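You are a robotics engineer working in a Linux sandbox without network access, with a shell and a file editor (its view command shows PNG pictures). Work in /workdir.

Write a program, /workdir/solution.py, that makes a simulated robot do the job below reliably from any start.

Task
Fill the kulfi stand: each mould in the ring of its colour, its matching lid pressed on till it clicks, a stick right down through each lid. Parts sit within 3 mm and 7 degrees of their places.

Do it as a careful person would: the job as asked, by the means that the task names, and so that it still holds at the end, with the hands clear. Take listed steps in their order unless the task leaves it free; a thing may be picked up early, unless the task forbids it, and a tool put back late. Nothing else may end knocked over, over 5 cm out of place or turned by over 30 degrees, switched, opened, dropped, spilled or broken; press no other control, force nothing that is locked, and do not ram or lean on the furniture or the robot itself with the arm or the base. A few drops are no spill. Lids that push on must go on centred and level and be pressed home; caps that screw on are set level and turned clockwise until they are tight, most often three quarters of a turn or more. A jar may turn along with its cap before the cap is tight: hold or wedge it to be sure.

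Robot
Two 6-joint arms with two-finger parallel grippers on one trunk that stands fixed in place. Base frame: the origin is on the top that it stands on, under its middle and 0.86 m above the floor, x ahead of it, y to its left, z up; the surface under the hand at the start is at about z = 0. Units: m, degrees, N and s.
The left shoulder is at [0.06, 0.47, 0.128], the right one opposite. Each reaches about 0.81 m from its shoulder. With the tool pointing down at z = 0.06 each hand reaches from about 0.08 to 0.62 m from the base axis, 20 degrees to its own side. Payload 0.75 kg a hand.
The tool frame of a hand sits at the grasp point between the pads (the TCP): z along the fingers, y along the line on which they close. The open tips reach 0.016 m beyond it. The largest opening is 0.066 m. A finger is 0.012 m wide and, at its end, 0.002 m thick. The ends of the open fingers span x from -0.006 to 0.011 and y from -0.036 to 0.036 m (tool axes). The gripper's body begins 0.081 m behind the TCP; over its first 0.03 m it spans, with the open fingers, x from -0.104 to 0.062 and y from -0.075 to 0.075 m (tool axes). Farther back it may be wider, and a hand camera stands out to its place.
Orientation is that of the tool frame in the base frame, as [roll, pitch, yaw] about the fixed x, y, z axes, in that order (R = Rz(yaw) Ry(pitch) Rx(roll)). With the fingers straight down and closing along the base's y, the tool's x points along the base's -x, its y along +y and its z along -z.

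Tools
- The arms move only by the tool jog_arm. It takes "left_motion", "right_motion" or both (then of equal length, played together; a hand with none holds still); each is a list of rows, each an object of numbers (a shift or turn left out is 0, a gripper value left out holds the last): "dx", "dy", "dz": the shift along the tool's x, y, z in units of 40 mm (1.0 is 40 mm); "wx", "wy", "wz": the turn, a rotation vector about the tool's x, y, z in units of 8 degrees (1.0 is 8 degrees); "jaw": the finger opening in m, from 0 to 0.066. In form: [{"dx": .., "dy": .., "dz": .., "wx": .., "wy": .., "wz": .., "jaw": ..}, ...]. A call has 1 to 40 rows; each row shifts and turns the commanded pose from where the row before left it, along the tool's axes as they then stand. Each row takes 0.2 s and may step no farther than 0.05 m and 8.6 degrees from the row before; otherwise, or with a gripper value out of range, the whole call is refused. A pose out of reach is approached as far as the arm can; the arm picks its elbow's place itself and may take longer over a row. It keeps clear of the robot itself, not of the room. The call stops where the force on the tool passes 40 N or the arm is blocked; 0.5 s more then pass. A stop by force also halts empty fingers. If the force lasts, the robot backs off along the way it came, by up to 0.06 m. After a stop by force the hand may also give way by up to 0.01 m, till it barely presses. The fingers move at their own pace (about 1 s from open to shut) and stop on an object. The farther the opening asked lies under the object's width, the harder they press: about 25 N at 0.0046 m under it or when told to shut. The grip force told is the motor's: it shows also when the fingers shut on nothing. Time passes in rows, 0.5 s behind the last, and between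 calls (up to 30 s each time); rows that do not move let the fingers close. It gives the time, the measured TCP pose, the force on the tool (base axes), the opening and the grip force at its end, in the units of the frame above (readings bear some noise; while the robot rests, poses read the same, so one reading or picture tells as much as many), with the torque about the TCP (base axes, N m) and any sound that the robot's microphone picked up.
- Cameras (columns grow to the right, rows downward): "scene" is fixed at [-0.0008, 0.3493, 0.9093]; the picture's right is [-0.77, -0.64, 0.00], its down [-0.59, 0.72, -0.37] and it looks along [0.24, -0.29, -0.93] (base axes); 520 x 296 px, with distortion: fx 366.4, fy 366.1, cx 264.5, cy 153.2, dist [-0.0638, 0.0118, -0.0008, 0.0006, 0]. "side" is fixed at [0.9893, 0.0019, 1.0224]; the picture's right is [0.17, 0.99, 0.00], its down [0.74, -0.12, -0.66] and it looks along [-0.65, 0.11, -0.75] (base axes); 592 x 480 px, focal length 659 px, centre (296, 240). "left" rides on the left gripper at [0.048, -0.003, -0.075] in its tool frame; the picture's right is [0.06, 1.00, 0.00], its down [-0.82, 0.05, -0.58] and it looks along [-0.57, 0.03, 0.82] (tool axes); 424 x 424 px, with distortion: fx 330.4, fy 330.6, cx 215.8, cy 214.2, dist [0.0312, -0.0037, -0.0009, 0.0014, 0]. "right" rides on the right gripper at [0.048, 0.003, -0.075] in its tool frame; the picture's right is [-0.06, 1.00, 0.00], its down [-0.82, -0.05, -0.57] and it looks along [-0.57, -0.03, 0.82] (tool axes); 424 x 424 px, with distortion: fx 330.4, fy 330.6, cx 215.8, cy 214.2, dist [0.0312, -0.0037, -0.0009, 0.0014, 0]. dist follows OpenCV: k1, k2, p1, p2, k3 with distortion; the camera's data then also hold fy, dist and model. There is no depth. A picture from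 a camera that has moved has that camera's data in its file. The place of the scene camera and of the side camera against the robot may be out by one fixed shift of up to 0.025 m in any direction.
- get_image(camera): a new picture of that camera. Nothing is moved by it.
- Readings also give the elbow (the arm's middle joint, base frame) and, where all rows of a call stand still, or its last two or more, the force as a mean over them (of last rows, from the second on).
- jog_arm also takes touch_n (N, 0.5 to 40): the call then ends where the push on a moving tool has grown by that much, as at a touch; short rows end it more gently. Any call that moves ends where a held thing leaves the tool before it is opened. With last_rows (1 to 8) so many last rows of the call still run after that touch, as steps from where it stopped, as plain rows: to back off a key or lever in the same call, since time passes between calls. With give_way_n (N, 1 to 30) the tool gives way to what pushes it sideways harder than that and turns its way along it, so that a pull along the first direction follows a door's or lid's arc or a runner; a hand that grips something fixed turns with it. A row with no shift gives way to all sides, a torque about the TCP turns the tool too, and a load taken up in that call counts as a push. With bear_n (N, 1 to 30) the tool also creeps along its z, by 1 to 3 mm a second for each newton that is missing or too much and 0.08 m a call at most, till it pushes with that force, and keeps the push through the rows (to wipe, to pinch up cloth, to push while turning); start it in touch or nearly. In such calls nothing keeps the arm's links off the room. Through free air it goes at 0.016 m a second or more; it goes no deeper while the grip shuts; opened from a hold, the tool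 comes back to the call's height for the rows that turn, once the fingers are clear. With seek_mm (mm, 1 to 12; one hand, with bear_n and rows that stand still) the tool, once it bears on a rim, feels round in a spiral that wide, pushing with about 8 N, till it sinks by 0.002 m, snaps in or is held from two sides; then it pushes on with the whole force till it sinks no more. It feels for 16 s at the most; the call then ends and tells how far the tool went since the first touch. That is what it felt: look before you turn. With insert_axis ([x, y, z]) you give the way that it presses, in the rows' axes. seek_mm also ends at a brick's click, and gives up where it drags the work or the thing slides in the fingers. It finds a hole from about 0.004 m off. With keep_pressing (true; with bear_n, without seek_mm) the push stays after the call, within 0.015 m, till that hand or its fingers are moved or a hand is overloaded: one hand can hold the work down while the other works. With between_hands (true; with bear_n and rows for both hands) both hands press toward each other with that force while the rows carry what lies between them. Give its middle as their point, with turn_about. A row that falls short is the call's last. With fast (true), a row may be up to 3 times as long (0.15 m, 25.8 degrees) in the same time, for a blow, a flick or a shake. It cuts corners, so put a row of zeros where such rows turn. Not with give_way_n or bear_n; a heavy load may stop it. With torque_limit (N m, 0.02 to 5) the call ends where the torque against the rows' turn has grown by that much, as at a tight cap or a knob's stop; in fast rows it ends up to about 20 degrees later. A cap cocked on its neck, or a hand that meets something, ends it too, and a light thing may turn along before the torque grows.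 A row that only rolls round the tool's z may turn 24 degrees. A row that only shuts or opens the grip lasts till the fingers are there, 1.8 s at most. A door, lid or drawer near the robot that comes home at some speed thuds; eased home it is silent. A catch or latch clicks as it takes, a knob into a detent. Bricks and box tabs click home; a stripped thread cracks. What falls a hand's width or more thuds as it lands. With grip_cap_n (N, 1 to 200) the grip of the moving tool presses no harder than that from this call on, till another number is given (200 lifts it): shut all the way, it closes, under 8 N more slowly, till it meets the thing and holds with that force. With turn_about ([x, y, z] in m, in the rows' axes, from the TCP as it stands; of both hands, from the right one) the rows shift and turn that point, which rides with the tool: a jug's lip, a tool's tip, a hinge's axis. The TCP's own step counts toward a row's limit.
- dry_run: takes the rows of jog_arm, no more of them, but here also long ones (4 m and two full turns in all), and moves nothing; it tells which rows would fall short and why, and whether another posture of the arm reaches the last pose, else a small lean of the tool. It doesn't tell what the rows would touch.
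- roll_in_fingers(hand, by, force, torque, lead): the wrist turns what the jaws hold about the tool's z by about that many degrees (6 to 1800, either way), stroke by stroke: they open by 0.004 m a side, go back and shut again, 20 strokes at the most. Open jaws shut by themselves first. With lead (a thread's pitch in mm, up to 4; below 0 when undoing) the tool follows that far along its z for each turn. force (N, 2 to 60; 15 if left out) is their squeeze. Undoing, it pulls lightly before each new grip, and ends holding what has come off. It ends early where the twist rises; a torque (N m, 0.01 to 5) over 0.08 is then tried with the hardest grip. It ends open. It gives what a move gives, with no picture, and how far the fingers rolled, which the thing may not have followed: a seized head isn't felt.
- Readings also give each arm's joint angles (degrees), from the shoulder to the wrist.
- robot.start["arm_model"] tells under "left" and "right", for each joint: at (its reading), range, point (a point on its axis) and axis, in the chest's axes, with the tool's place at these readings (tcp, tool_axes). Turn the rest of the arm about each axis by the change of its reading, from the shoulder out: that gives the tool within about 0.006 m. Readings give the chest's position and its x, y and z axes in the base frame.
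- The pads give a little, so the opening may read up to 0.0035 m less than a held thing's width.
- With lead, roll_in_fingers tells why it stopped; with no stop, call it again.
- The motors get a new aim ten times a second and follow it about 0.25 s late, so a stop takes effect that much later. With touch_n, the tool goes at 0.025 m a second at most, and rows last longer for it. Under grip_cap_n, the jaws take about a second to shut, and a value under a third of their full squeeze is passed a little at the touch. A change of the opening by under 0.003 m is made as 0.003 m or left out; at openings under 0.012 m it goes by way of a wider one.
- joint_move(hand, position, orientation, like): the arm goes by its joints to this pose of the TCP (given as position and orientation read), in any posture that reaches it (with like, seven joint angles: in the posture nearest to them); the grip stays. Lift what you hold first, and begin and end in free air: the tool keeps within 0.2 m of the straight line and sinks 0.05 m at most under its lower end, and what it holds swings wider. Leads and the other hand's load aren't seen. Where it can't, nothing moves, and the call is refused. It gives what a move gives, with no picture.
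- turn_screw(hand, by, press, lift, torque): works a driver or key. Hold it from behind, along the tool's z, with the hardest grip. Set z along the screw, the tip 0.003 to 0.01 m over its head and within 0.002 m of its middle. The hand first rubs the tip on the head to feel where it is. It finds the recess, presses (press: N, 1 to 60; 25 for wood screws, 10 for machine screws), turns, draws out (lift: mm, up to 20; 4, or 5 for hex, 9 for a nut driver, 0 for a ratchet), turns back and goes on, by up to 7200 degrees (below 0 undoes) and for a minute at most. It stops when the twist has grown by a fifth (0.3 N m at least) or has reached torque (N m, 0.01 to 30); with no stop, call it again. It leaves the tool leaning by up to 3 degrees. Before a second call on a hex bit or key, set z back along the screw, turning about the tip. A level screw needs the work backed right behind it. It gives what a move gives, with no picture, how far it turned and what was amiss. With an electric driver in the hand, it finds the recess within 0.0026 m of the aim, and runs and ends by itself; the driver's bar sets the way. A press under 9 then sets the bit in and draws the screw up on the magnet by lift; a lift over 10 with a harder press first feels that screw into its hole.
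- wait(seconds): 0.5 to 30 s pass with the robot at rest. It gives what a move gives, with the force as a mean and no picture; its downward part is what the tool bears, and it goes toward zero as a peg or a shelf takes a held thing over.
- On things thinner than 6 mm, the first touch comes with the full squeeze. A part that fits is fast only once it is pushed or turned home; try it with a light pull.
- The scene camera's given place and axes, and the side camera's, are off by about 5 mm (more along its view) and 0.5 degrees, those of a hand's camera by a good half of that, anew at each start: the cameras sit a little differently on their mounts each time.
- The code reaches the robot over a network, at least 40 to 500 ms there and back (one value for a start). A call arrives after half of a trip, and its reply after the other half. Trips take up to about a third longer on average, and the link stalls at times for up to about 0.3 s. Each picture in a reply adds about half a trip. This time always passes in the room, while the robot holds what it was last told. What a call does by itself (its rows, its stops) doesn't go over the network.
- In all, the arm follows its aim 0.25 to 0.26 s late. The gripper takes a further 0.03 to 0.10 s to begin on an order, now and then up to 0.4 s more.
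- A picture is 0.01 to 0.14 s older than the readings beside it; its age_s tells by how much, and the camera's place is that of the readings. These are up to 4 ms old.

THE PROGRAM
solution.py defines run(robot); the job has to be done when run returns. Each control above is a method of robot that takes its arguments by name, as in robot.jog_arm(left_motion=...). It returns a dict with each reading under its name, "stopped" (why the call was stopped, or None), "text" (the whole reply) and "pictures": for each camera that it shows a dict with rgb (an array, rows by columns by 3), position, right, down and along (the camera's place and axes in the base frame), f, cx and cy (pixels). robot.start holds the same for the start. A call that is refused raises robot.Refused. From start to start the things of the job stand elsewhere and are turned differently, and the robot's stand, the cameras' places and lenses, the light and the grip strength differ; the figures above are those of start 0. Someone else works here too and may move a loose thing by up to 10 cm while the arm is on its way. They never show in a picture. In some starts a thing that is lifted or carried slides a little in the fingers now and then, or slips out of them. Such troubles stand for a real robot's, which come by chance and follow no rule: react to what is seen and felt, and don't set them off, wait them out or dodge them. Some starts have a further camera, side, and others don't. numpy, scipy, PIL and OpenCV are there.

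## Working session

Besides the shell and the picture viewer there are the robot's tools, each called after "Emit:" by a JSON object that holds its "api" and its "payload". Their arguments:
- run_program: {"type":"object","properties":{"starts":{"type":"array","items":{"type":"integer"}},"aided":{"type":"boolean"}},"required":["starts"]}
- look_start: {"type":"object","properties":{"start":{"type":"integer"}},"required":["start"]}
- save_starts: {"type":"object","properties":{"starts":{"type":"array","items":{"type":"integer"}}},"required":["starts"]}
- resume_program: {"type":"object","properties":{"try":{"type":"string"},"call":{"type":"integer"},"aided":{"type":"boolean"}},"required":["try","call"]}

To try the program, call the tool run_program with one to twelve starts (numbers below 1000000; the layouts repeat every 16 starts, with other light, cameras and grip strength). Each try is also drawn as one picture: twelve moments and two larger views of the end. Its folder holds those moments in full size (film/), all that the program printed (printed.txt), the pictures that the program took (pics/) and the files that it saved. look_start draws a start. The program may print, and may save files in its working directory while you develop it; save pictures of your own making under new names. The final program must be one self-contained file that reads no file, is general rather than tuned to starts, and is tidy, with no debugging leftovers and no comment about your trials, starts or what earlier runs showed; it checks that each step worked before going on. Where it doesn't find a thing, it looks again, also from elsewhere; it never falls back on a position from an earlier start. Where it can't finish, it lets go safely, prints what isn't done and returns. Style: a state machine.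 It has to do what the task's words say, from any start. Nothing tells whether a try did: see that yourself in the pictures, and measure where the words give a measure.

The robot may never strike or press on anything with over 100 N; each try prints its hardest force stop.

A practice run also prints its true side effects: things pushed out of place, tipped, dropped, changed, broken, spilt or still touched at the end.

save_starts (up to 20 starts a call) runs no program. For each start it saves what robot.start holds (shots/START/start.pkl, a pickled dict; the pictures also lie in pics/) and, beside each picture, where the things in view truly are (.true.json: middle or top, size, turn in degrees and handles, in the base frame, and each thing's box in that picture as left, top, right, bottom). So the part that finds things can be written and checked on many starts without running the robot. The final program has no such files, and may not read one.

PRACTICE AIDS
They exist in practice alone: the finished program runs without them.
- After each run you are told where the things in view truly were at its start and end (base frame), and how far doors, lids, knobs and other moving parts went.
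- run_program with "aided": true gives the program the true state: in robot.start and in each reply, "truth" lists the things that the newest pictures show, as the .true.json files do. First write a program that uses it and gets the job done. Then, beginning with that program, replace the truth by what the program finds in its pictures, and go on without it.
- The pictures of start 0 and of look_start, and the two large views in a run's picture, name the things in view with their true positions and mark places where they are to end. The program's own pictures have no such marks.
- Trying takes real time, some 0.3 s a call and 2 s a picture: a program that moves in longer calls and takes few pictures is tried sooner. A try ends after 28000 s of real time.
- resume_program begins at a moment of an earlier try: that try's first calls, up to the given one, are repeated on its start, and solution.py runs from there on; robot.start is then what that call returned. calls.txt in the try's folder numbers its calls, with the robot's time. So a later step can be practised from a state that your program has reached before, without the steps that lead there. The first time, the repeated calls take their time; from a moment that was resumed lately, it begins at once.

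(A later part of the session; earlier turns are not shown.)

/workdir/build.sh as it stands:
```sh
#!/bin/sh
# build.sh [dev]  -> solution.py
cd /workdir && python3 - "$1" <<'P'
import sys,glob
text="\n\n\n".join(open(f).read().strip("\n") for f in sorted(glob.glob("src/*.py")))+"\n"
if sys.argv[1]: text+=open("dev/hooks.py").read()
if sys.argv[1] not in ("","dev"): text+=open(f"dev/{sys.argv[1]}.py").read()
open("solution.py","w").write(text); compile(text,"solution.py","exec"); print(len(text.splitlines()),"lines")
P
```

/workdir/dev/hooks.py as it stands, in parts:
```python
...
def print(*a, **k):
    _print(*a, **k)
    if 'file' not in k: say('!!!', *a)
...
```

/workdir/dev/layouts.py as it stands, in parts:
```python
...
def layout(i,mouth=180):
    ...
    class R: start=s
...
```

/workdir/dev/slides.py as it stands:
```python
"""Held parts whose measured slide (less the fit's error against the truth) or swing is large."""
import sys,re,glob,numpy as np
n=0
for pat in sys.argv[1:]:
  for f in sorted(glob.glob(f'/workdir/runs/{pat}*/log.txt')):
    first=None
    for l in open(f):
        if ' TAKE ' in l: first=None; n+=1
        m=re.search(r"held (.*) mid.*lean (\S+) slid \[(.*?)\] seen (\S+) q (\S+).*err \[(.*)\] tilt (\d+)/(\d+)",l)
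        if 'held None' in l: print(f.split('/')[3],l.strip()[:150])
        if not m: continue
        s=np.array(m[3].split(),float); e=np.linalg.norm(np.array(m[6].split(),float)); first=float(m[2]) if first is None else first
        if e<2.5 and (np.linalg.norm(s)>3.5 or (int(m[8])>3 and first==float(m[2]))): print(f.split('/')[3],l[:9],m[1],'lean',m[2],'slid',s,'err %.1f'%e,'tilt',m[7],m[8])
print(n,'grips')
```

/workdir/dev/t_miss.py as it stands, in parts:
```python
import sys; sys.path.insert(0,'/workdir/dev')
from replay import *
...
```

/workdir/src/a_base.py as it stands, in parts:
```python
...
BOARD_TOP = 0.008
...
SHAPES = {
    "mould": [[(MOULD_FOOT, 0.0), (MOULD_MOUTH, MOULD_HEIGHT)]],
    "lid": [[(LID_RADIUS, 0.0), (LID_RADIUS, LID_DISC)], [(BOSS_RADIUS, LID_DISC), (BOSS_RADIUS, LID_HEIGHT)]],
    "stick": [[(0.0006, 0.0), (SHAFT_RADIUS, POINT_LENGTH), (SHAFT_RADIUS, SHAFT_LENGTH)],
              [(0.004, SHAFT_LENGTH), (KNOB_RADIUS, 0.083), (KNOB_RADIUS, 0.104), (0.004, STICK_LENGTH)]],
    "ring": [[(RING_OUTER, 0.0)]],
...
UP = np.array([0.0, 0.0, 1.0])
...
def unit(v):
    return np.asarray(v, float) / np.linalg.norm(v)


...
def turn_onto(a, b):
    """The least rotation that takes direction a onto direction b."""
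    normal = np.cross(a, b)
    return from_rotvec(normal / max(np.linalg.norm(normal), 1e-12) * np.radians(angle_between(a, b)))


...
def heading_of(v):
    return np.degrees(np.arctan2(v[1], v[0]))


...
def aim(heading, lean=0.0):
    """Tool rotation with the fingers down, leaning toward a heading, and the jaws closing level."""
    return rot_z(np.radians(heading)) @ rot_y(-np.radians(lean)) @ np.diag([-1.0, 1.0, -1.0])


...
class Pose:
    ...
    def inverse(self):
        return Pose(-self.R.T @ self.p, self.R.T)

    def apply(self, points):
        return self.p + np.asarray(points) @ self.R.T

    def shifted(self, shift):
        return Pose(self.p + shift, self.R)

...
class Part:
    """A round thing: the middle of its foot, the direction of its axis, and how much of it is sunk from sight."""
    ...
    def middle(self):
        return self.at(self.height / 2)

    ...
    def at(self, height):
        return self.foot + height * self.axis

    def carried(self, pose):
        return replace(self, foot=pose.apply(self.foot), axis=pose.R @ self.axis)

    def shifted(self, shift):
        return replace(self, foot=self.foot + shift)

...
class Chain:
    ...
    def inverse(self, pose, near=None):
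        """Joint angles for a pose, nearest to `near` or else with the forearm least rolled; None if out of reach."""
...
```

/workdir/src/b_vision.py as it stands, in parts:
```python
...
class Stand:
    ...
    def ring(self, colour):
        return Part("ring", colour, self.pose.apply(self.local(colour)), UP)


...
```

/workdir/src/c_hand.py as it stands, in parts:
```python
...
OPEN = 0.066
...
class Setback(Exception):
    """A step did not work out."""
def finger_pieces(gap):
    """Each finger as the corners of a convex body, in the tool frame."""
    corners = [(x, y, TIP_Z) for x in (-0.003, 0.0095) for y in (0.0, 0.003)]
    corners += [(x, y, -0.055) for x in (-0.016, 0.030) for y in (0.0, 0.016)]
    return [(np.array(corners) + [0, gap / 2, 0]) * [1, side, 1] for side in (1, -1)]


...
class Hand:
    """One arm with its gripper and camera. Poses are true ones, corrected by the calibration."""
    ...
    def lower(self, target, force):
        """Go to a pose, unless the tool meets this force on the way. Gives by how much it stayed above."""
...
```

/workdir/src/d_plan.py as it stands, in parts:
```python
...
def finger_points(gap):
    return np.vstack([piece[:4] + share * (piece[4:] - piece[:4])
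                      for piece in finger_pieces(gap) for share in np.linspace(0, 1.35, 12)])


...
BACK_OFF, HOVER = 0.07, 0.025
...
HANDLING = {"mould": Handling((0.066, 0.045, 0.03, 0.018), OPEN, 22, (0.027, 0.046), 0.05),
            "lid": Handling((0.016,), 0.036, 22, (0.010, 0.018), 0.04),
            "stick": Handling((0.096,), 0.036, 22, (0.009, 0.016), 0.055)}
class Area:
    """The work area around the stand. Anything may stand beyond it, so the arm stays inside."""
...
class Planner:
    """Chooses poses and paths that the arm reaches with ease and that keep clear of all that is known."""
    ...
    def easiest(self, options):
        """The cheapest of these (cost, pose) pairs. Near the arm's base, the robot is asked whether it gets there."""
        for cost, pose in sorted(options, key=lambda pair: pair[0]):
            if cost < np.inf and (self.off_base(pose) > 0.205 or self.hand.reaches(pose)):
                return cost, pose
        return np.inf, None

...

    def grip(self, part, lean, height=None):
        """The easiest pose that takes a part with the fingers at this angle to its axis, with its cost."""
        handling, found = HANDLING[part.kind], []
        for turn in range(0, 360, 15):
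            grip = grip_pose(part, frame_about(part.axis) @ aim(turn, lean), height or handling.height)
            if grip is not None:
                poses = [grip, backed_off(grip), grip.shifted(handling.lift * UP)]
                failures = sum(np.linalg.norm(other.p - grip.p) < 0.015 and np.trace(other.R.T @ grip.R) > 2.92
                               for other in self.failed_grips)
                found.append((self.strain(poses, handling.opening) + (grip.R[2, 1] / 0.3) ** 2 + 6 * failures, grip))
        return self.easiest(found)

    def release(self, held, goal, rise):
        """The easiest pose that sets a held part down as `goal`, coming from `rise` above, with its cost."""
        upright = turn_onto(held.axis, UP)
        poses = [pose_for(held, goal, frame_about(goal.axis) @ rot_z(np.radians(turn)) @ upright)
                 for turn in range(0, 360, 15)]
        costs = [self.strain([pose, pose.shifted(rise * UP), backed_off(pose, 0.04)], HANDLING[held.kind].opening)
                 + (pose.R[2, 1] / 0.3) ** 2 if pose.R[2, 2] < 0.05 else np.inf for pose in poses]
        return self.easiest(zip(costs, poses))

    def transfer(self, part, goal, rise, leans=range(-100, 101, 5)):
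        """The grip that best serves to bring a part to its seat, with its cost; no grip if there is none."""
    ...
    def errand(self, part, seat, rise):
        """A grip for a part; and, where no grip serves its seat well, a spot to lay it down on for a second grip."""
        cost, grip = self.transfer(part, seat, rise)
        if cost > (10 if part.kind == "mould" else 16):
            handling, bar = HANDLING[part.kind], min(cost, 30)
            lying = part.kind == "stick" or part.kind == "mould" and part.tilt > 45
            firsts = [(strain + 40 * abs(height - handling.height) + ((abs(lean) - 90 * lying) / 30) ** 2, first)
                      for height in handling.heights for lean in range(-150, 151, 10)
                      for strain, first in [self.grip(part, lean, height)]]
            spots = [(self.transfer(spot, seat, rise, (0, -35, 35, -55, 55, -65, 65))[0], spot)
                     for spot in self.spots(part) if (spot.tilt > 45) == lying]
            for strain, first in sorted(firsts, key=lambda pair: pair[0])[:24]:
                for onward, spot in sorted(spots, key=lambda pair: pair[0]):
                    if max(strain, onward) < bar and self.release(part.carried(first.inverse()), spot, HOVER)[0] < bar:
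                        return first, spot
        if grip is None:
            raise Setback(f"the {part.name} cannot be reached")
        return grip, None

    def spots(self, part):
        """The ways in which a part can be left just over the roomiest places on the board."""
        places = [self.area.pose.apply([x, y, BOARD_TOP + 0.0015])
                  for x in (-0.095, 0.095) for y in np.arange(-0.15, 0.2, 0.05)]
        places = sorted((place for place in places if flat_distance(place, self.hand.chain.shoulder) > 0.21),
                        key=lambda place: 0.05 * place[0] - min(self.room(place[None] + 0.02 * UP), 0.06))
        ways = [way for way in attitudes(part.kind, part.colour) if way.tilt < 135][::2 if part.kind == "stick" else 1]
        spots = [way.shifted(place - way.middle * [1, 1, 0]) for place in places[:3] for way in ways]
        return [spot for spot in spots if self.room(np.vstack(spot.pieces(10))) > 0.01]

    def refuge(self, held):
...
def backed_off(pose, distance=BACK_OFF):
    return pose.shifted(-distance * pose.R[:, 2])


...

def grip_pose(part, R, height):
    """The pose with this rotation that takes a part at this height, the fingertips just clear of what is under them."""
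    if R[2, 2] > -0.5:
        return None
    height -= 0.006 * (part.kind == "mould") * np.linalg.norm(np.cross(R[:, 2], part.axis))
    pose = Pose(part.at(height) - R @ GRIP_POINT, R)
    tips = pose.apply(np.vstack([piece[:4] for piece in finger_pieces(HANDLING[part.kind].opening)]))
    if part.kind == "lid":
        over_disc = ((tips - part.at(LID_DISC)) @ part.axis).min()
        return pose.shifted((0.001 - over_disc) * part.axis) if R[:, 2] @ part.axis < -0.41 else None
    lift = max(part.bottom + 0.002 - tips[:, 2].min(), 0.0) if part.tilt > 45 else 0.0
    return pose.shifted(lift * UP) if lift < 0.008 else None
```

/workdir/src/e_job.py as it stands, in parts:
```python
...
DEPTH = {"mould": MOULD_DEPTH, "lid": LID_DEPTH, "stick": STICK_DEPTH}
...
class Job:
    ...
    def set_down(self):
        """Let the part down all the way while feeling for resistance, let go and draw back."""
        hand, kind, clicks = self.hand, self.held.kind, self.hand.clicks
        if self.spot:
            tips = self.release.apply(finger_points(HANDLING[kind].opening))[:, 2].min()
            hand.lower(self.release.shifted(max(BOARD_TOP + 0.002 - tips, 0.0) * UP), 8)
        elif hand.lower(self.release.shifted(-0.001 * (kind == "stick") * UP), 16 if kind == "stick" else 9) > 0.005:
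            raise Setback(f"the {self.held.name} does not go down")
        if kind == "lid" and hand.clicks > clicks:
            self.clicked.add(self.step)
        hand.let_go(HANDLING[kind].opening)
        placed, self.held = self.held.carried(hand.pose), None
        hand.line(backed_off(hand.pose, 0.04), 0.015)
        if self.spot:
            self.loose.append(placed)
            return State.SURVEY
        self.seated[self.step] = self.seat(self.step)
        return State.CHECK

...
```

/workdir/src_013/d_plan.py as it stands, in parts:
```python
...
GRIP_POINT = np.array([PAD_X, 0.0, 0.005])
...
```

```bash
cd /workdir; for f in runs/011_start1 runs/016_start3; do grep -B7 -A2 "left the tool" $f/log.txt | cut -c1-170 | head -24; echo ....; done; awk '$1>=203 && $1<=208' runs/021_start17/log.txt | cut -c1-170; python3 dev/slides.py 016 017 018 | grep -v mould | head
```

```text
452  847      mv 2 [301.8 165.  205.3] hd 151 ln -81 lead [-0.4  0.5 -2.8] F [-0.8 -0.5  0.5] gap 12.7 q 
453  848      mv 2 [300.5 164.  204. ] hd 150 ln -81 lead [-0.1  0.4 -1.5] F [0.7 0.1 1.3] gap 12.7 q 
453  848     centred: miss [-0.2  0.5 83.8]
454  849      mv 3 [300.9 164.1 195.9] hd 151 ln -81 lead [-0.5  0.4 -3.8] F [0.5 0.4 4.2] gap 12.7 q 
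455  850      mv 2 [300.8 163.4 195.8] hd 151 ln -81 lead [-0.4  1.1 -6. ] F [0.1 0.1 5.9] gap 12.7 q 
456  851      mv 2 [301.  163.7 195.7] hd 151 ln -82 lead [-0.6  0.8 -7.2] F [ 0.4 -0.1  6.2] gap 12.7 q 
456  851     lowered: left 2.2 point [313.3 156.  102.6]
457  853    # jog_arm {'stopped': 'stopped in row 9 (left hand): the held thing left the tool; the commanded pose is now the measured one', 'heard': 'thud', 'stopped in r
457  853 !!! set_down: stopped in row 9 (left hand): the held thing left the tool; the commanded pose is now the measured one
457  853 RECOVER ('stick', 'green') 2
458  854    # jog_arm {'heard': 'thud'}
....
yellow mould 5 hd   -4 ln -25 roll   0 x243 q[57, -6, 146, 20, 55, 37]
 34 at             [ 94.5  291.48  25.32] [0.44 0.16 0.3 ] F [1.1 0.9 2.1] gap 0.066 0.2 lead [-0.21 -1.07  0.02]
 35 shut           [ 93.94 291.41  24.78] [-0.13  0.09 -0.24] F [ 0.5 -0.1  2.5] gap 0.0408 5.4 lead [ 0.35 -1.    0.56]
 36 shut           [ 93.5  291.26  24.64]  F [ 0.5 -0.1  2.5] gap 0.0408 5.4 lead [ 0.79 -0.85  0.7 ]
      tilt 85 centre-tcp [32.5   2.74 -6.64]
 38 lifted         [ 95.23 291.   115.92]  F [-0.4 -0.4 -3.2] gap 0.0408 5.2 lead [ 2.38 -3.15  5.31]
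      tilt 85 centre-tcp [31.77  3.   -6.92]
   # 39 jog_arm {'stopped': 'stopped in row 6 (left hand): the held thing left the tool; the commanded pose is now the measured one', 'heard': 'thud', 'stopped in row 6 (
setback stopped in row 6 (left hand): the held thing left the tool; the commanded pose is now the measured one
....
203  353      mv 1 [265.8 407.2  37.7] hd -20 ln 1 lead [0.3 0.  0.4] F [-0.8  0.5 11.1] gap 14.2 q 
203  353 CARRY ('lid', 'green') 1
204  355      mv 5 [265.2 406.7  78.2] hd -20 ln 1 lead [ 5.8 -0.9  6.5] F [-0.1 -0.3 -2.9] gap 14.2 q 
205  360      mv 21 [314.3 156.6 144.2] hd -45 ln -0 lead [-0.2 -1.9  2.3] F [ 0.6 -0.1  1.4] gap 14.2 q [51, 10, 93, -4, 76, 4]
206  360     held green lid mid [311.9 159.8 124.3] ax [-0.1 -0.1 57.3] lean 0.0 slid [-0.2  0.4  3.6] seen 0.42 q 0.83 n39 | err [-0.3 -0.5  1.3] tilt 0/1
206  360 ENTER ('lid', 'green') 1
207  364      mv 2 [313.8 155.5 132.8] hd -45 ln -0 lead [-0.  -0.9  2.3] F [0.2 0.5 1.9] gap 14.2 q 
208  364     held green lid mid [311.1 158.3 113. ] ax [ 0.3 -0.3 57.3] lean -0.2 slid [-0.2  0.3  3.5] seen 0.40 q 0.90 n3 | err [-1.1  0.   1. ] tilt 0/1
017_start0 604 1112  stick lean 12.2 slid [0.6 0.3 0.4] err 1.4 tilt 7 7
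017_start1 307  505  green lid lean -3.3 slid [-0.2  0.   5.2] err 0.6 tilt 2 1
017_start1 309  508  green lid lean -3.9 slid [-0.2 -0.   5. ] err 0.9 tilt 1 1
017_start7 287  597  green lid lean -3.6 slid [1.  0.1 4.7] err 1.6 tilt 1 1
017_start7 289  601  green lid lean -3.6 slid [1.1 0.1 4.6] err 1.6 tilt 0 1
179 grips
```

```bash
cd /workdir; ls runs | tr '\n' ' '; echo; grep -n -A8 "lifted" runs/016_start3/log.txt | cut -c1-200 | sed -n 1,60p | grep -vE "^--" | head -40; cat runs/016_start3/calls.txt | sed -n 36,42p | cut -c1-200
```

```text
002_start0 003_start0 003_start10 003_start12 004_start12 005_start10 006_start12 007_start10 008_start12 009_start12 010_start12 011_start0 011_start1 011_start12 011_start2 012_start0 013_start0 013_start1 013_start11 013_start3 013_start4 013_start5 013_start7 013_start8 014_start1 014_start2 014_start3 015_start1 016_start2 016_start3 016_start9 017_start0 017_start1 017_start4 017_start7 018_start18 018_start19 018_start21 018_start22 018_start24 018_start25 018_start26 018_start27 018_start29 018_start30 019_start26 020_start13 020_start14 020_start15 020_start16 020_start21 020_start25 020_start26 020_start6 021_start17 021_start20 021_start23 021_start28 021_start31 
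6: 25 lifted         [100.45 217.78 116.99]  F [-0.3 -0.9 -3. ] gap 0.0412 3.9 lead [ 0.8  -3.66  8.  ]
7-      tilt 84 centre-tcp [36.55  3.22 -7.99]
8- 27 plumb          [148.12 216.55 146.22]  F [ 0.3 -0.7 -2.6] gap 0.0412 3.8 lead [ 3.04 -1.88  9.38]
9-      tilt 92 centre-tcp [36.88  5.45 -5.22]
10- 29 firm           [148.65 216.43 146.64]  F [ 0.3  0.  -1.5] gap 0.0402 11.3 lead [ 2.51 -1.77  8.97]
11-      tilt 92 centre-tcp [37.35  5.57 -5.64]
12-yellow mould 5 hd   -4 ln -25 roll   0 x243 q[57, -6, 146, 20, 55, 37]
13- 34 at             [ 94.5  291.48  25.32] [0.44 0.16 0.3 ] F [1.1 0.9 2.1] gap 0.066 0.2 lead [-0.21 -1.07  0.02]
14- 35 shut           [ 93.94 291.41  24.78] [-0.13  0.09 -0.24] F [ 0.5 -0.1  2.5] gap 0.0408 5.4 lead [ 0.35 -1.    0.56]
17: 38 lifted         [ 95.23 291.   115.92]  F [-0.4 -0.4 -3.2] gap 0.0408 5.2 lead [ 2.38 -3.15  5.31]
18-      tilt 85 centre-tcp [31.77  3.   -6.92]
19-   # 39 jog_arm {'stopped': 'stopped in row 6 (left hand): the held thing left the tool; the commanded pose is now the measured one', 'heard': 'thud', 'stopped in row 6 (left hand)': 'the held thin
20-setback stopped in row 6 (left hand): the held thing left the tool; the commanded pose is now the measured one
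36 101.4 s get_image
37 104.6 s jog_arm
38 104.9 s get_image
39 107.7 s jog_arm
```

```bash
cd /workdir; python3 - <<'P'
def sub(f, a, b):
    s=open(f).read(); assert s.count(a)==1, (f, s.count(a), a); open(f,'w').write(s.replace(a,b))
A,D,E='src/a_base.py','src/d_plan.py','src/e_job.py'
sub(A,'''    def carried(self, pose):''','''    def radius(self, height):
        return max(np.interp(height, *np.transpose(piece)[::-1], 0, 0) for piece in SHAPES[self.kind])

    def carried(self, pose):''')
sub(D,'''    def grip(self, part, lean, height=None):''','''    def grip(self, part, lean, height=None, side=0):''')
sub(D,'''aim(turn, lean), height or handling.height)''','''aim(turn, lean), height or handling.height, side)''')
sub(D,'''        upright = turn_onto(held.axis, UP)
''','''        upright, opening = turn_onto(held.axis, UP), HANDLING[held.kind].opening
''')
sub(D,'''        costs = [self.strain([pose, pose.shifted(rise * UP), backed_off(pose, 0.04)], HANDLING[held.kind].opening)
                 + (pose.R[2, 1] / 0.3) ** 2 if pose.R[2, 2] < 0.05 else np.inf for pose in poses]
        return self.easiest(zip(costs, poses))
''','''        return self.easiest((self.strain([pose, pose.shifted(rise * UP), backed_off(pose, 0.04)], opening)
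                             + (pose.R[2, 1] / 0.3) ** 2 + (tips_under_board(pose, opening) / 0.003) ** 2, pose)
                            for pose in poses if pose.R[2, 2] < 0.05)
''')
s=open(D).read(); a=s.index('        if cost > (10 if part.kind == "mould" else 16):'); b=s.index('    def spots(self, part)')
s=s[:a]+'''        if cost > (10 if part.kind == "mould" else 16):
            lying = part.kind == "stick" or part.kind == "mould" and part.tilt > 45
            spots = [(self.transfer(spot, seat, rise, (0, -35, 35, -55, 55, -65, 65))[0], spot)
                     for spot in self.spots(part) if (spot.tilt > 45) == lying]
            for side in (0,) if grip else (0, 1, -1):
                if relay := self.relay(part, side, sorted(spots, key=lambda pair: pair[0]), min(1.5 * cost, 60)):
                    return relay
        if grip is None:
            raise Setback(f"the {part.name} cannot be reached")
        return grip, None

    def relay(self, part, side, spots, most):
        """The best grip and spot for laying a part down anew; each spot comes with the cost of going on from it."""
        handling, best = HANDLING[part.kind], None
        level = spots[0][1].tilt if spots else 0
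        grips = [(strain + 40 * abs(height - handling.height) + ((abs(lean) - level) / 30) ** 2, grip)
                 for height in handling.heights for lean in range(-150, 151, 10)
                 for strain, grip in [self.grip(part, lean, height, side)]]
        for (strain, grip), (onward, spot) in product(sorted(grips, key=lambda pair: pair[0])[:24], spots):
            if strain + onward < most:
                cost = strain + onward + self.release(part.carried(grip.inverse()), spot, HOVER)[0]
                if cost < most:
                    most, best = cost, (grip, spot)
        return best

'''+s[b:]; open(D,'w').write(s)
sub(D,'''def grip_pose(part, R, height):
    """The pose with this rotation that takes a part at this height, the fingertips just clear of what is under them."""
    if R[2, 2] > -0.5:
        return None
    height -= 0.006 * (part.kind == "mould") * np.linalg.norm(np.cross(R[:, 2], part.axis))
    pose = Pose(part.at(height) - R @ GRIP_POINT, R)
    tips = pose.apply(np.vstack([piece[:4] for piece in finger_pieces(HANDLING[part.kind].opening)]))
''','''def fingertips(pose, gap):
    return pose.apply(np.vstack([piece[:4] for piece in finger_pieces(gap)]))


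def tips_under_board(pose, gap):
    """By how much a pose has to be raised for the fingertips to keep clear of the board."""
    return max(BOARD_TOP + 0.002 - fingertips(pose, gap)[:, 2].min(), 0.0)


def grip_pose(part, R, height, side):
    """The pose with this rotation that takes a part at this height, the fingertips just clear of what is under them.

    Where room is scarce, `side` (1 or -1) has one finger come down close beside the part.
    """
    if R[2, 2] > -0.5:
        return None
    opening = HANDLING[part.kind].opening
    height -= 0.006 * (part.kind == "mould") * np.linalg.norm(np.cross(R[:, 2], part.axis))
    aside = side * (opening / 2 - part.radius(height) - 0.002)
    pose = Pose(part.at(height) - R @ (GRIP_POINT + [0, aside, 0]), R)
    tips = fingertips(pose, opening)
''')
sub(E,'''            tips = self.release.apply(finger_points(HANDLING[kind].opening))[:, 2].min()
            hand.lower(self.release.shifted(max(BOARD_TOP + 0.002 - tips, 0.0) * UP), 8)
''','''            hand.lower(self.release.shifted(tips_under_board(self.release, HANDLING[kind].opening) * UP), 8)
''')
P
cat > /tmp/t.py <<'P'
import sys; sys.path.insert(0,'/workdir/dev')
from layouts import *
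Hand.reaches=lambda s,p: True
s,H,S,parts=layout(7); A=Area(S)
holders=[replace(p,kind='holder',sunk=0.) for p in parts if p.kind=='stick']
seated=[Part('mould',c,S.ring(c).foot*[1,1,0]+.0175*UP,UP) for c in ('red','green','blue')]
others=[q for q in parts if q.kind!='mould']+seated+holders
Pl=Planner(H,A,others); goal=Part('mould','yellow',S.ring('yellow').foot*[1,1,0]+.0175*UP,UP,DEPTH['mould'])
for mid,ax in (([.12,.344,.018],[-57.1,3,4.6]),([.257,.085,.027],[-18.3,-54.1,5.1]),([.263,.15,.027],[0,57,5.1]),([.263,.15,.027],[0,-57,5.1]),([.377,.15,.027],[0,57,5.1]),([.377,.15,.027],[0,-57,5.1]),([.245,.15,.027],[57,0,5.1]),([.245,.15,.027],[-57,0,5.1]),([.395,.15,.027],[57,0,5.1]),([.395,.15,.027],[-57,0,5.1])):
    ax=unit(ax); p=Part('mould','yellow',np.array(mid)-ax*.0375,ax); t=time.time()
    try:
        g,sp=Pl.errand(p,goal,.0625); h=p.carried(g.inverse()); o=f'grip z {g.R[:,2]} roll {np.degrees(np.arcsin(g.R[2,1])):.0f} aside {h.middle[1]*1000:.0f}'
        if sp: c,r=Pl.release(h,sp,HOVER); o+=f' spot {(sp.middle*1000).round()} hd {heading_of(sp.axis):.0f} c {c:.1f} roll {np.degrees(np.arcsin(r.R[2,1])):.0f} drop {tips_under_board(r,OPEN)*1000:.0f}'
    except Setback as e: o=e
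    print(mid,round(heading_of(ax)),o,'%.0fs'%(time.time()-t))
P
python3 /tmp/t.py
```

```text
[0.12, 0.344, 0.018] 177 grip z [-0.06  0.26 -0.96] roll 15 aside -1 spot [225. 100.  28.] hd 90 c 0.7 roll 0 drop 0 12s
[0.257, 0.085, 0.027] -109 grip z [ 0.27  0.   -0.96] roll 15 aside 9 spot [225. 100.  28.] hd -120 c 0.0 roll -0 drop 0 8s
[0.263, 0.15, 0.027] 90 grip z [ 0.71  0.06 -0.7 ] roll -45 aside 16 spot [225. 100.  28.] hd -120 c 0.1 roll 0 drop 0 8s
[0.263, 0.15, 0.027] -90 grip z [ 0.7   0.11 -0.71] roll -45 aside 18 spot [225.  50.  28.] hd 150 c 0.0 roll 0 drop 0 8s
[0.377, 0.15, 0.027] 90 the yellow mould cannot be reached 9s
[0.377, 0.15, 0.027] -90 the yellow mould cannot be reached 9s
[0.245, 0.15, 0.027] 0 grip z [ 0.09  0.   -1.  ] roll 0 aside 0 spot [225. 100.  28.] hd -150 c 0.1 roll 0 drop 0 10s
[0.245, 0.15, 0.027] 180 grip z [ 0.5   0.   -0.87] roll 0 aside -0 1s
[0.395, 0.15, 0.027] 0 grip z [-0.09 -0.   -1.  ] roll 0 aside 0 spot [225.  50.  28.] hd 150 c 0.0 roll 0 drop 0 7s
[0.395, 0.15, 0.027] 180 grip z [-0.09  0.   -1.  ] roll 0 aside 0 spot [225. 100.  28.] hd -150 c 0.1 roll -0 drop 0 8s
```

```bash
cd /workdir; ./build.sh dev; cp -r src src_022
```

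```text
1696 lines
```

Emit:
{"api": "run_program", "payload": {"starts": [23,103,114,131,205,346,458,571]}}

```text
start 23: the program ran to its end; ended at 895 s after 436 calls; force stops 0; side effects: none; picture: runs/022_start23/film.png
truly, at the start (base frame, m): red kulfi mould middle [0.12, 0.07, 0.018], turned 85.0 degrees; kulfi stick middle [0.236, -0.074, 0.062], turned -90.0 degrees; yellow kulfi mould middle [0.12, 0.344, 0.018], turned 83.0 degrees; kulfi stick middle [0.296, -0.074, 0.062], turned -90.0 degrees; green kulfi mould middle [0.188, -0.046, 0.046], turned 9.0 degrees; kulfi stick middle [0.356, -0.074, 0.062], turned -90.0 degrees; blue kulfi mould middle [0.208, 0.219, 0.046], turned -147.0 degrees; kulfi stick middle [0.416, -0.075, 0.062], turned -90.0 degrees; red mould lid middle [0.355, 0.365, 0.02], turned -90.0 degrees; yellow mould lid middle [0.45, 0.038, 0.02], turned -159.0 degrees; green mould lid middle [0.265, 0.365, 0.02], turned -90.0 degrees; blue mould lid middle [0.438, 0.268, 0.02], turned -173.0 degrees; grey parts board middle [0.325, 0.15, 0.024], turned -90.0 degrees; kulfi stand middle [0.32, 0.15, 0.032], turned -90.0 degrees; coconut scraper crank middle [0.46, -0.227, 0.11], turned to 0.0 degrees (shut 0.0, open 360.0); coffee mill crank middle [0.58, -0.01, 0.114], turned to 0.0 degrees (shut 0.0, open 360.0)
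truly, at the end (base frame, m): red kulfi mould middle [0.321, 0.253, 0.055], turned -126.0 degrees; kulfi stick middle [0.32, 0.049, 0.08], turned -70.0 degrees; yellow kulfi mould middle [0.32, 0.183, 0.055], turned -115.0 degrees; kulfi stick middle [0.319, 0.116, 0.08], turned -74.0 degrees; green kulfi mould middle [0.319, 0.116, 0.055], turned 5.0 degrees; kulfi stick middle [0.32, 0.183, 0.08], turned 69.0 degrees; blue kulfi mould middle [0.32, 0.049, 0.055], turned -148.0 degrees; kulfi stick middle [0.321, 0.253, 0.08], turned -127.0 degrees; red mould lid middle [0.321, 0.253, 0.095], turned -118.0 degrees; yellow mould lid middle [0.32, 0.183, 0.095], turned -51.0 degrees; green mould lid middle [0.319, 0.116, 0.095], turned -141.0 degrees; blue mould lid middle [0.32, 0.049, 0.095], turned -155.0 degrees; kulfi stand middle [0.32, 0.15, 0.032], turned -90.0 degrees; spice box lid middle [0.3, -0.58, 0.072], turned -90.0 degrees; grey parts board middle [0.325, 0.15, 0.024], turned -90.0 degrees; round spice box middle [0.3, -0.58, 0.028], turned -90.0 degrees
truly, parts that move: coconut scraper crank turns from 0 (shut) to 360 (open) degrees: 0 at the start, 0 to 0 on the way, 0 at the end; coffee mill crank turns from 0 (shut) to 360 (open) degrees: 0 at the start, 0 to 0 on the way, 0 at the end; lime press lever turns from 0 (shut) to 100 (open) degrees: 100 at the start, 100 to 100 on the way, 100 at the end
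The stand is filled.

start 103: the program ran to its end; ended at 900 s after 436 calls; force stops 0; side effects: none; picture: runs/022_start103/film.png
truly, at the start (base frame, m): red kulfi mould middle [0.12, 0.07, 0.018], turned 85.0 degrees; kulfi stick middle [0.236, -0.074, 0.062], turned -90.0 degrees; yellow kulfi mould middle [0.12, 0.344, 0.018], turned 83.0 degrees; kulfi stick middle [0.296, -0.074, 0.062], turned -90.0 degrees; green kulfi mould middle [0.188, -0.046, 0.046], turned 9.0 degrees; kulfi stick middle [0.356, -0.074, 0.062], turned -90.0 degrees; blue kulfi mould middle [0.208, 0.219, 0.046], turned -147.0 degrees; kulfi stick middle [0.416, -0.075, 0.062], turned -90.0 degrees; red mould lid middle [0.355, 0.365, 0.02], turned -90.0 degrees; yellow mould lid middle [0.45, 0.038, 0.02], turned -159.0 degrees; green mould lid middle [0.265, 0.365, 0.02], turned -90.0 degrees; blue mould lid middle [0.438, 0.268, 0.02], turned -173.0 degrees; kulfi stand middle [0.32, 0.15, 0.032], turned -90.0 degrees; coconut scraper crank middle [0.46, -0.227, 0.11], turned to 0.0 degrees (shut 0.0, open 360.0); coffee mill crank middle [0.58, -0.01, 0.114], turned to 0.0 degrees (shut 0.0, open 360.0); grey parts board middle [0.325, 0.15, 0.024], turned -90.0 degrees
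truly, at the end (base frame, m): red kulfi mould middle [0.321, 0.252, 0.055], turned -127.0 degrees; kulfi stick middle [0.321, 0.048, 0.08], turned -82.0 degrees; yellow kulfi mould middle [0.32, 0.184, 0.055], turned -85.0 degrees; kulfi stick middle [0.32, 0.116, 0.08], turned -76.0 degrees; green kulfi mould middle [0.32, 0.115, 0.055], turned 8.0 degrees; kulfi stick middle [0.32, 0.184, 0.08], turned 64.0 degrees; blue kulfi mould middle [0.321, 0.048, 0.055], turned -153.0 degrees; kulfi stick middle [0.321, 0.252, 0.08], turned -113.0 degrees; red mould lid middle [0.321, 0.252, 0.095], turned -114.0 degrees; yellow mould lid middle [0.32, 0.184, 0.095], turned -52.0 degrees; green mould lid middle [0.32, 0.115, 0.095], turned -120.0 degrees; blue mould lid middle [0.321, 0.048, 0.095], turned -150.0 degrees; kulfi stand middle [0.32, 0.15, 0.032], turned -90.0 degrees; spice box lid middle [0.3, -0.58, 0.072], turned -90.0 degrees; grey parts board middle [0.325, 0.15, 0.024], turned -90.0 degrees; round spice box middle [0.3, -0.58, 0.028], turned -90.0 degrees
truly, parts that move: coconut scraper crank turns from 0 (shut) to 360 (open) degrees: 0 at the start, 0 to 0 on the way, 0 at the end; coffee mill crank turns from 0 (shut) to 360 (open) degrees: 0 at the start, 0 to 0 on the way, 0 at the end; lime press lever turns from 0 (shut) to 100 (open) degrees: 100 at the start, 100 to 100 on the way, 100 at the end
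carry: stopped in row 26 (left hand): the held thing left the tool; the commanded pose is now the measured one
recover: stopped in row 1 (left hand): the held thing left the tool; the commanded pose is now the measured one
grip: the blue lid is no longer there
The stand is filled.

start 114: the program ran to its end; ended at 666 s after 355 calls; force stops 0; side effects: none; picture: runs/022_start114/film.png
truly, at the start (base frame, m): red kulfi mould middle [0.22, 0.155, 0.046], turned -90.0 degrees; kulfi stick middle [0.236, -0.024, 0.062], turned -90.0 degrees; yellow kulfi mould middle [0.18, 0.388, 0.046], turned 50.0 degrees; kulfi stick middle [0.296, -0.024, 0.062], turned -90.0 degrees; green kulfi mould middle [0.138, 0.058, 0.018], turned -66.0 degrees; kulfi stick middle [0.356, -0.024, 0.062], turned -90.0 degrees; blue kulfi mould middle [0.179, 0.234, 0.046], turned 127.0 degrees; kulfi stick middle [0.416, -0.024, 0.062], turned -90.0 degrees; red mould lid middle [0.355, 0.415, 0.02], turned -90.0 degrees; yellow mould lid middle [0.467, 0.111, 0.02], turned 76.0 degrees; green mould lid middle [0.265, 0.415, 0.02], turned -90.0 degrees; blue mould lid middle [0.461, 0.334, 0.02], turned -113.0 degrees; coconut scraper crank middle [0.46, -0.177, 0.11], turned to 0.0 degrees (shut 0.0, open 360.0); grey parts board middle [0.325, 0.2, 0.024], turned -90.0 degrees; kulfi stand middle [0.32, 0.2, 0.032], turned -90.0 degrees; coconut half middle [0.24, -0.24, 0.025], turned -90.0 degrees
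truly, at the end (base frame, m): red kulfi mould middle [0.321, 0.302, 0.055], turned -64.0 degrees; kulfi stick middle [0.32, 0.098, 0.08], turned -72.0 degrees; yellow kulfi mould middle [0.32, 0.234, 0.055], turned 30.0 degrees; kulfi stick middle [0.319, 0.166, 0.08], turned -75.0 degrees; green kulfi mould middle [0.32, 0.166, 0.055], turned 153.0 degrees; kulfi stick middle [0.32, 0.234, 0.08], turned -49.0 degrees; blue kulfi mould middle [0.319, 0.098, 0.055], turned 125.0 degrees; kulfi stick middle [0.321, 0.301, 0.08], turned -128.0 degrees; red mould lid middle [0.321, 0.302, 0.095], turned -104.0 degrees; yellow mould lid middle [0.32, 0.234, 0.095], turned 180.0 degrees; green mould lid middle [0.32, 0.166, 0.095], turned -114.0 degrees; blue mould lid middle [0.319, 0.098, 0.095], turned 38.0 degrees; spice box lid middle [0.3, -0.53, 0.072], turned -90.0 degrees; kulfi stand middle [0.32, 0.2, 0.032], turned -90.0 degrees; grey parts board middle [0.325, 0.2, 0.024], turned -90.0 degrees; round spice box middle [0.3, -0.53, 0.028], turned -90.0 degrees
truly, parts that move: coconut scraper crank turns from 0 (shut) to 360 (open) degrees: 0 at the start, 0 to 0 on the way, 0 at the end; lime press lever turns from 0 (shut) to 100 (open) degrees: 100 at the start, 100 to 100 on the way, 100 at the end; coffee mill crank turns from 0 (shut) to 360 (open) degrees: 0 at the start, 0 to 0 on the way, 0 at the end
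The stand is filled.

start 131: the program ran to its end; ended at 664 s after 366 calls; force stops 0; side effects: none; picture: runs/022_start131/film.png
truly, at the start (base frame, m): red kulfi mould middle [0.209, 0.131, 0.046], turned -54.0 degrees; kulfi stick middle [0.236, -0.024, 0.062], turned -90.0 degrees; yellow kulfi mould middle [0.126, 0.294, 0.019], turned 60.0 degrees; kulfi stick middle [0.296, -0.024, 0.062], turned -90.0 degrees; green kulfi mould middle [0.177, 0.008, 0.046], turned 102.0 degrees; kulfi stick middle [0.356, -0.024, 0.062], turned -90.0 degrees; blue kulfi mould middle [0.138, 0.222, 0.019], turned 91.0 degrees; kulfi stick middle [0.416, -0.025, 0.062], turned -90.0 degrees; red mould lid middle [0.375, 0.424, 0.02], turned 70.0 degrees; yellow mould lid middle [0.438, 0.041, 0.02], turned -117.0 degrees; green mould lid middle [0.265, 0.415, 0.02], turned -90.0 degrees; blue mould lid middle [0.461, 0.327, 0.02], turned 70.0 degrees; coconut scraper crank middle [0.46, -0.177, 0.11], turned to 0.0 degrees (shut 0.0, open 360.0); lime press lever middle [0.655, 0.38, 0.307], turned to 100.0 degrees (shut 0.0, open 100.0); coffee mill crank middle [0.58, 0.04, 0.114], turned to 0.0 degrees (shut 0.0, open 360.0); rolling pin middle [0.35, 0.535, 0.019], turned -90.0 degrees
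truly, at the end (base frame, m): red kulfi mould middle [0.32, 0.302, 0.055], turned -22.0 degrees; kulfi stick middle [0.321, 0.099, 0.08], turned -72.0 degrees; yellow kulfi mould middle [0.32, 0.234, 0.055], turned -152.0 degrees; kulfi stick middle [0.321, 0.165, 0.08], turned -74.0 degrees; green kulfi mould middle [0.321, 0.166, 0.055], turned 124.0 degrees; kulfi stick middle [0.32, 0.235, 0.08], turned -56.0 degrees; blue kulfi mould middle [0.32, 0.099, 0.055], turned -75.0 degrees; kulfi stick middle [0.32, 0.302, 0.08], turned -120.0 degrees; red mould lid middle [0.32, 0.302, 0.095], turned 49.0 degrees; yellow mould lid middle [0.32, 0.234, 0.095], turned -109.0 degrees; green mould lid middle [0.321, 0.166, 0.095], turned -119.0 degrees; blue mould lid middle [0.32, 0.099, 0.095], turned -131.0 degrees; spice box lid middle [0.3, -0.53, 0.072], turned -90.0 degrees; kulfi stand middle [0.32, 0.2, 0.032], turned -90.0 degrees; grey parts board middle [0.325, 0.2, 0.024], turned -90.0 degrees; round spice box middle [0.3, -0.53, 0.028], turned -90.0 degrees
truly, parts that move: coconut scraper crank turns from 0 (shut) to 360 (open) degrees: 0 at the start, 0 to 0 on the way, 0 at the end; lime press lever turns from 0 (shut) to 100 (open) degrees: 100 at the start, 100 to 100 on the way, 100 at the end; coffee mill crank turns from 0 (shut) to 360 (open) degrees: 0 at the start, 0 to 0 on the way, 0 at the end
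The stand is filled.

start 205: the program ran to its end; ended at 818 s after 414 calls; force stops 0; side effects: none; picture: runs/022_start205/film.png
truly, at the start (base frame, m): red kulfi mould middle [0.22, 0.155, 0.046], turned -90.0 degrees; kulfi stick middle [0.236, -0.024, 0.062], turned -90.0 degrees; yellow kulfi mould middle [0.183, 0.385, 0.046], turned 65.0 degrees; kulfi stick middle [0.296, -0.024, 0.062], turned -90.0 degrees; green kulfi mould middle [0.245, 0.026, 0.046], turned 2.0 degrees; kulfi stick middle [0.356, -0.024, 0.062], turned -90.0 degrees; blue kulfi mould middle [0.137, 0.272, 0.018], turned -94.0 degrees; kulfi stick middle [0.416, -0.024, 0.062], turned -90.0 degrees; red mould lid middle [0.36, 0.447, 0.02], turned -176.0 degrees; yellow mould lid middle [0.492, 0.13, 0.016], turned -116.0 degrees; green mould lid middle [0.265, 0.415, 0.02], turned -90.0 degrees; blue mould lid middle [0.453, 0.283, 0.02], turned -176.0 degrees; coconut scraper crank middle [0.46, -0.177, 0.11], turned to 0.0 degrees (shut 0.0, open 360.0); grey parts board middle [0.325, 0.2, 0.024], turned -90.0 degrees; kulfi stand middle [0.32, 0.2, 0.032], turned -90.0 degrees; coconut half middle [0.24, -0.24, 0.025], turned -90.0 degrees
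truly, at the end (base frame, m): red kulfi mould middle [0.321, 0.302, 0.055], turned -62.0 degrees; kulfi stick middle [0.32, 0.098, 0.08], turned -86.0 degrees; yellow kulfi mould middle [0.321, 0.234, 0.055], turned 36.0 degrees; kulfi stick middle [0.319, 0.165, 0.08], turned -67.0 degrees; green kulfi mould middle [0.32, 0.165, 0.055], turned 37.0 degrees; kulfi stick middle [0.321, 0.234, 0.08], turned -63.0 degrees; blue kulfi mould middle [0.32, 0.098, 0.055], turned 92.0 degrees; kulfi stick middle [0.321, 0.301, 0.08], turned -126.0 degrees; red mould lid middle [0.321, 0.302, 0.095], turned 159.0 degrees; yellow mould lid middle [0.321, 0.234, 0.095], turned 18.0 degrees; green mould lid middle [0.32, 0.165, 0.095], turned -64.0 degrees; blue mould lid middle [0.32, 0.098, 0.095], turned -16.0 degrees; spice box lid middle [0.3, -0.53, 0.072], turned -90.0 degrees; kulfi stand middle [0.32, 0.2, 0.032], turned -90.0 degrees; grey parts board middle [0.325, 0.2, 0.024], turned -90.0 degrees; round spice box middle [0.3, -0.53, 0.028], turned -90.0 degrees
truly, parts that move: coconut scraper crank turns from 0 (shut) to 360 (open) degrees: 0 at the start, 0 to 0 on the way, 0 at the end; lime press lever turns from 0 (shut) to 100 (open) degrees: 100 at the start, 100 to 100 on the way, 100 at the end; coffee mill crank turns from 0 (shut) to 360 (open) degrees: 0 at the start, 0 to 0 on the way, 0 at the end
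grip: the green lid is no longer there
The stand is filled.

start 346: the program ran to its end; ended at 722 s after 357 calls; force stops 0; side effects: none; picture: runs/022_start346/film.png
truly, at the start (base frame, m): red kulfi mould middle [0.184, 0.225, 0.046], turned 84.0 degrees; kulfi stick middle [0.236, 0.076, 0.062], turned -90.0 degrees; yellow kulfi mould middle [0.193, 0.44, 0.046], turned -180.0 degrees; kulfi stick middle [0.296, 0.076, 0.062], turned -90.0 degrees; green kulfi mould middle [0.223, 0.13, 0.046], turned -90.0 degrees; kulfi stick middle [0.356, 0.076, 0.062], turned -90.0 degrees; blue kulfi mould middle [0.187, 0.323, 0.046], turned -67.0 degrees; kulfi stick middle [0.416, 0.075, 0.062], turned -90.0 degrees; red mould lid middle [0.355, 0.515, 0.02], turned -90.0 degrees; yellow mould lid middle [0.441, 0.147, 0.02], turned 65.0 degrees; green mould lid middle [0.265, 0.515, 0.02], turned -90.0 degrees; blue mould lid middle [0.437, 0.469, 0.02], turned 36.0 degrees; spice box lid middle [0.3, -0.43, 0.072], turned -90.0 degrees; round spice box middle [0.3, -0.43, 0.028], turned -90.0 degrees; kulfi stand middle [0.32, 0.3, 0.032], turned -90.0 degrees; sev plate middle [0.675, -0.42, 0.009], turned -90.0 degrees
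truly, at the end (base frame, m): red kulfi mould middle [0.321, 0.401, 0.055], turned 130.0 degrees; kulfi stick middle [0.32, 0.198, 0.08], turned -69.0 degrees; yellow kulfi mould middle [0.321, 0.334, 0.055], turned -80.0 degrees; kulfi stick middle [0.32, 0.266, 0.08], turned -78.0 degrees; green kulfi mould middle [0.32, 0.266, 0.055], turned -85.0 degrees; kulfi stick middle [0.321, 0.333, 0.08], turned -71.0 degrees; blue kulfi mould middle [0.32, 0.198, 0.055], turned -78.0 degrees; kulfi stick middle [0.321, 0.401, 0.08], turned -48.0 degrees; red mould lid middle [0.321, 0.401, 0.095], turned -115.0 degrees; yellow mould lid middle [0.321, 0.334, 0.095], turned 96.0 degrees; green mould lid middle [0.32, 0.266, 0.095], turned -149.0 degrees; blue mould lid middle [0.32, 0.198, 0.095], turned -169.0 degrees; spice box lid middle [0.3, -0.43, 0.072], turned -90.0 degrees; kulfi stand middle [0.32, 0.3, 0.032], turned -90.0 degrees; grey parts board middle [0.325, 0.3, 0.024], turned -90.0 degrees; round spice box middle [0.3, -0.43, 0.028], turned -90.0 degrees
truly, parts that move: lime press lever turns from 0 (shut) to 100 (open) degrees: 100 at the start, 100 to 100 on the way, 100 at the end; coffee mill crank turns from 0 (shut) to 360 (open) degrees: 0 at the start, 0 to 0 on the way, 0 at the end; coconut scraper crank turns from 0 (shut) to 360 (open) degrees: 0 at the start, 0 to 0 on the way, 0 at the end
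enter: the blue lid has turned in the fingers
The stand is filled.

start 458: the program ran to its end; ended at 565 s after 355 calls; force stops 0; side effects: none; picture: runs/022_start458/film.png
truly, at the start (base frame, m): red kulfi mould middle [0.184, 0.225, 0.046], turned 84.0 degrees; kulfi stick middle [0.236, 0.076, 0.062], turned -90.0 degrees; yellow kulfi mould middle [0.193, 0.44, 0.046], turned -180.0 degrees; kulfi stick middle [0.296, 0.076, 0.062], turned -90.0 degrees; green kulfi mould middle [0.223, 0.13, 0.046], turned -90.0 degrees; kulfi stick middle [0.356, 0.076, 0.062], turned -90.0 degrees; blue kulfi mould middle [0.187, 0.323, 0.046], turned -67.0 degrees; kulfi stick middle [0.416, 0.075, 0.062], turned -90.0 degrees; red mould lid middle [0.355, 0.515, 0.02], turned -90.0 degrees; yellow mould lid middle [0.441, 0.147, 0.02], turned 65.0 degrees; green mould lid middle [0.265, 0.515, 0.02], turned -90.0 degrees; blue mould lid middle [0.437, 0.469, 0.02], turned 36.0 degrees; spice box lid middle [0.3, -0.43, 0.072], turned -90.0 degrees; round spice box middle [0.3, -0.43, 0.028], turned -90.0 degrees; kulfi stand middle [0.32, 0.3, 0.032], turned -90.0 degrees; grey parts board middle [0.325, 0.3, 0.024], turned -90.0 degrees
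truly, at the end (base frame, m): red kulfi mould middle [0.32, 0.402, 0.055], turned 131.0 degrees; kulfi stick middle [0.32, 0.198, 0.08], turned -64.0 degrees; yellow kulfi mould middle [0.32, 0.335, 0.055], turned -90.0 degrees; kulfi stick middle [0.32, 0.265, 0.08], turned -82.0 degrees; green kulfi mould middle [0.32, 0.265, 0.055], turned -91.0 degrees; kulfi stick middle [0.32, 0.335, 0.08], turned -72.0 degrees; blue kulfi mould middle [0.32, 0.198, 0.055], turned -69.0 degrees; kulfi stick middle [0.32, 0.401, 0.08], turned -39.0 degrees; red mould lid middle [0.32, 0.402, 0.095], turned -110.0 degrees; yellow mould lid middle [0.32, 0.335, 0.095], turned 88.0 degrees; green mould lid middle [0.32, 0.265, 0.095], turned -156.0 degrees; blue mould lid middle [0.32, 0.198, 0.095], turned -174.0 degrees; spice box lid middle [0.3, -0.43, 0.072], turned -90.0 degrees; kulfi stand middle [0.32, 0.3, 0.032], turned -90.0 degrees; grey parts board middle [0.325, 0.3, 0.024], turned -90.0 degrees; round spice box middle [0.3, -0.43, 0.028], turned -90.0 degrees
truly, parts that move: lime press lever turns from 0 (shut) to 100 (open) degrees: 100 at the start, 100 to 100 on the way, 100 at the end; coffee mill crank turns from 0 (shut) to 360 (open) degrees: 0 at the start, 0 to 0 on the way, 0 at the end; coconut scraper crank turns from 0 (shut) to 360 (open) degrees: 0 at the start, 0 to 0 on the way, 0 at the end
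The stand is filled.

start 571: the program ran to its end; ended at 690 s after 380 calls; force stops 0; side effects: none; picture: runs/022_start571/film.png
truly, at the start (base frame, m): red kulfi mould middle [0.216, 0.135, 0.046], turned -19.0 degrees; kulfi stick middle [0.236, -0.024, 0.062], turned -90.0 degrees; yellow kulfi mould middle [0.181, 0.324, 0.046], turned 107.0 degrees; kulfi stick middle [0.296, -0.024, 0.062], turned -90.0 degrees; green kulfi mould middle [0.235, 0.065, 0.046], turned 150.0 degrees; kulfi stick middle [0.356, -0.024, 0.062], turned -90.0 degrees; blue kulfi mould middle [0.241, 0.219, 0.046], turned 2.0 degrees; kulfi stick middle [0.416, -0.025, 0.062], turned -90.0 degrees; red mould lid middle [0.358, 0.45, 0.02], turned 174.0 degrees; yellow mould lid middle [0.479, 0.041, 0.019], turned -31.0 degrees; green mould lid middle [0.265, 0.415, 0.02], turned -90.0 degrees; blue mould lid middle [0.487, 0.381, 0.017], turned -88.0 degrees; spice box lid middle [0.3, -0.53, 0.072], turned -90.0 degrees; round spice box middle [0.3, -0.53, 0.028], turned -90.0 degrees; kulfi stand middle [0.32, 0.2, 0.032], turned -90.0 degrees; grey parts board middle [0.325, 0.2, 0.024], turned -90.0 degrees
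truly, at the end (base frame, m): red kulfi mould middle [0.32, 0.301, 0.055], turned 7.0 degrees; kulfi stick middle [0.32, 0.098, 0.08], turned -85.0 degrees; yellow kulfi mould middle [0.321, 0.235, 0.055], turned 89.0 degrees; kulfi stick middle [0.321, 0.167, 0.08], turned -74.0 degrees; green kulfi mould middle [0.32, 0.167, 0.055], turned 136.0 degrees; kulfi stick middle [0.321, 0.235, 0.08], turned -72.0 degrees; blue kulfi mould middle [0.32, 0.098, 0.055], turned -25.0 degrees; kulfi stick middle [0.32, 0.301, 0.08], turned -130.0 degrees; red mould lid middle [0.32, 0.301, 0.095], turned 142.0 degrees; yellow mould lid middle [0.321, 0.235, 0.095], turned 117.0 degrees; green mould lid middle [0.32, 0.167, 0.095], turned -113.0 degrees; blue mould lid middle [0.32, 0.098, 0.095], turned -42.0 degrees; spice box lid middle [0.3, -0.53, 0.072], turned -90.0 degrees; kulfi stand middle [0.32, 0.2, 0.032], turned -90.0 degrees; grey parts board middle [0.325, 0.2, 0.024], turned -90.0 degrees; round spice box middle [0.3, -0.53, 0.028], turned -90.0 degrees
truly, parts that move: lime press lever turns from 0 (shut) to 100 (open) degrees: 100 at the start, 100 to 100 on the way, 100 at the end; coffee mill crank turns from 0 (shut) to 360 (open) degrees: 0 at the start, 0 to 0 on the way, 0 at the end; coconut scraper crank turns from 0 (shut) to 360 (open) degrees: 0 at the start, 0 to 0 on the way, 0 at the end
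The stand is filled.
```

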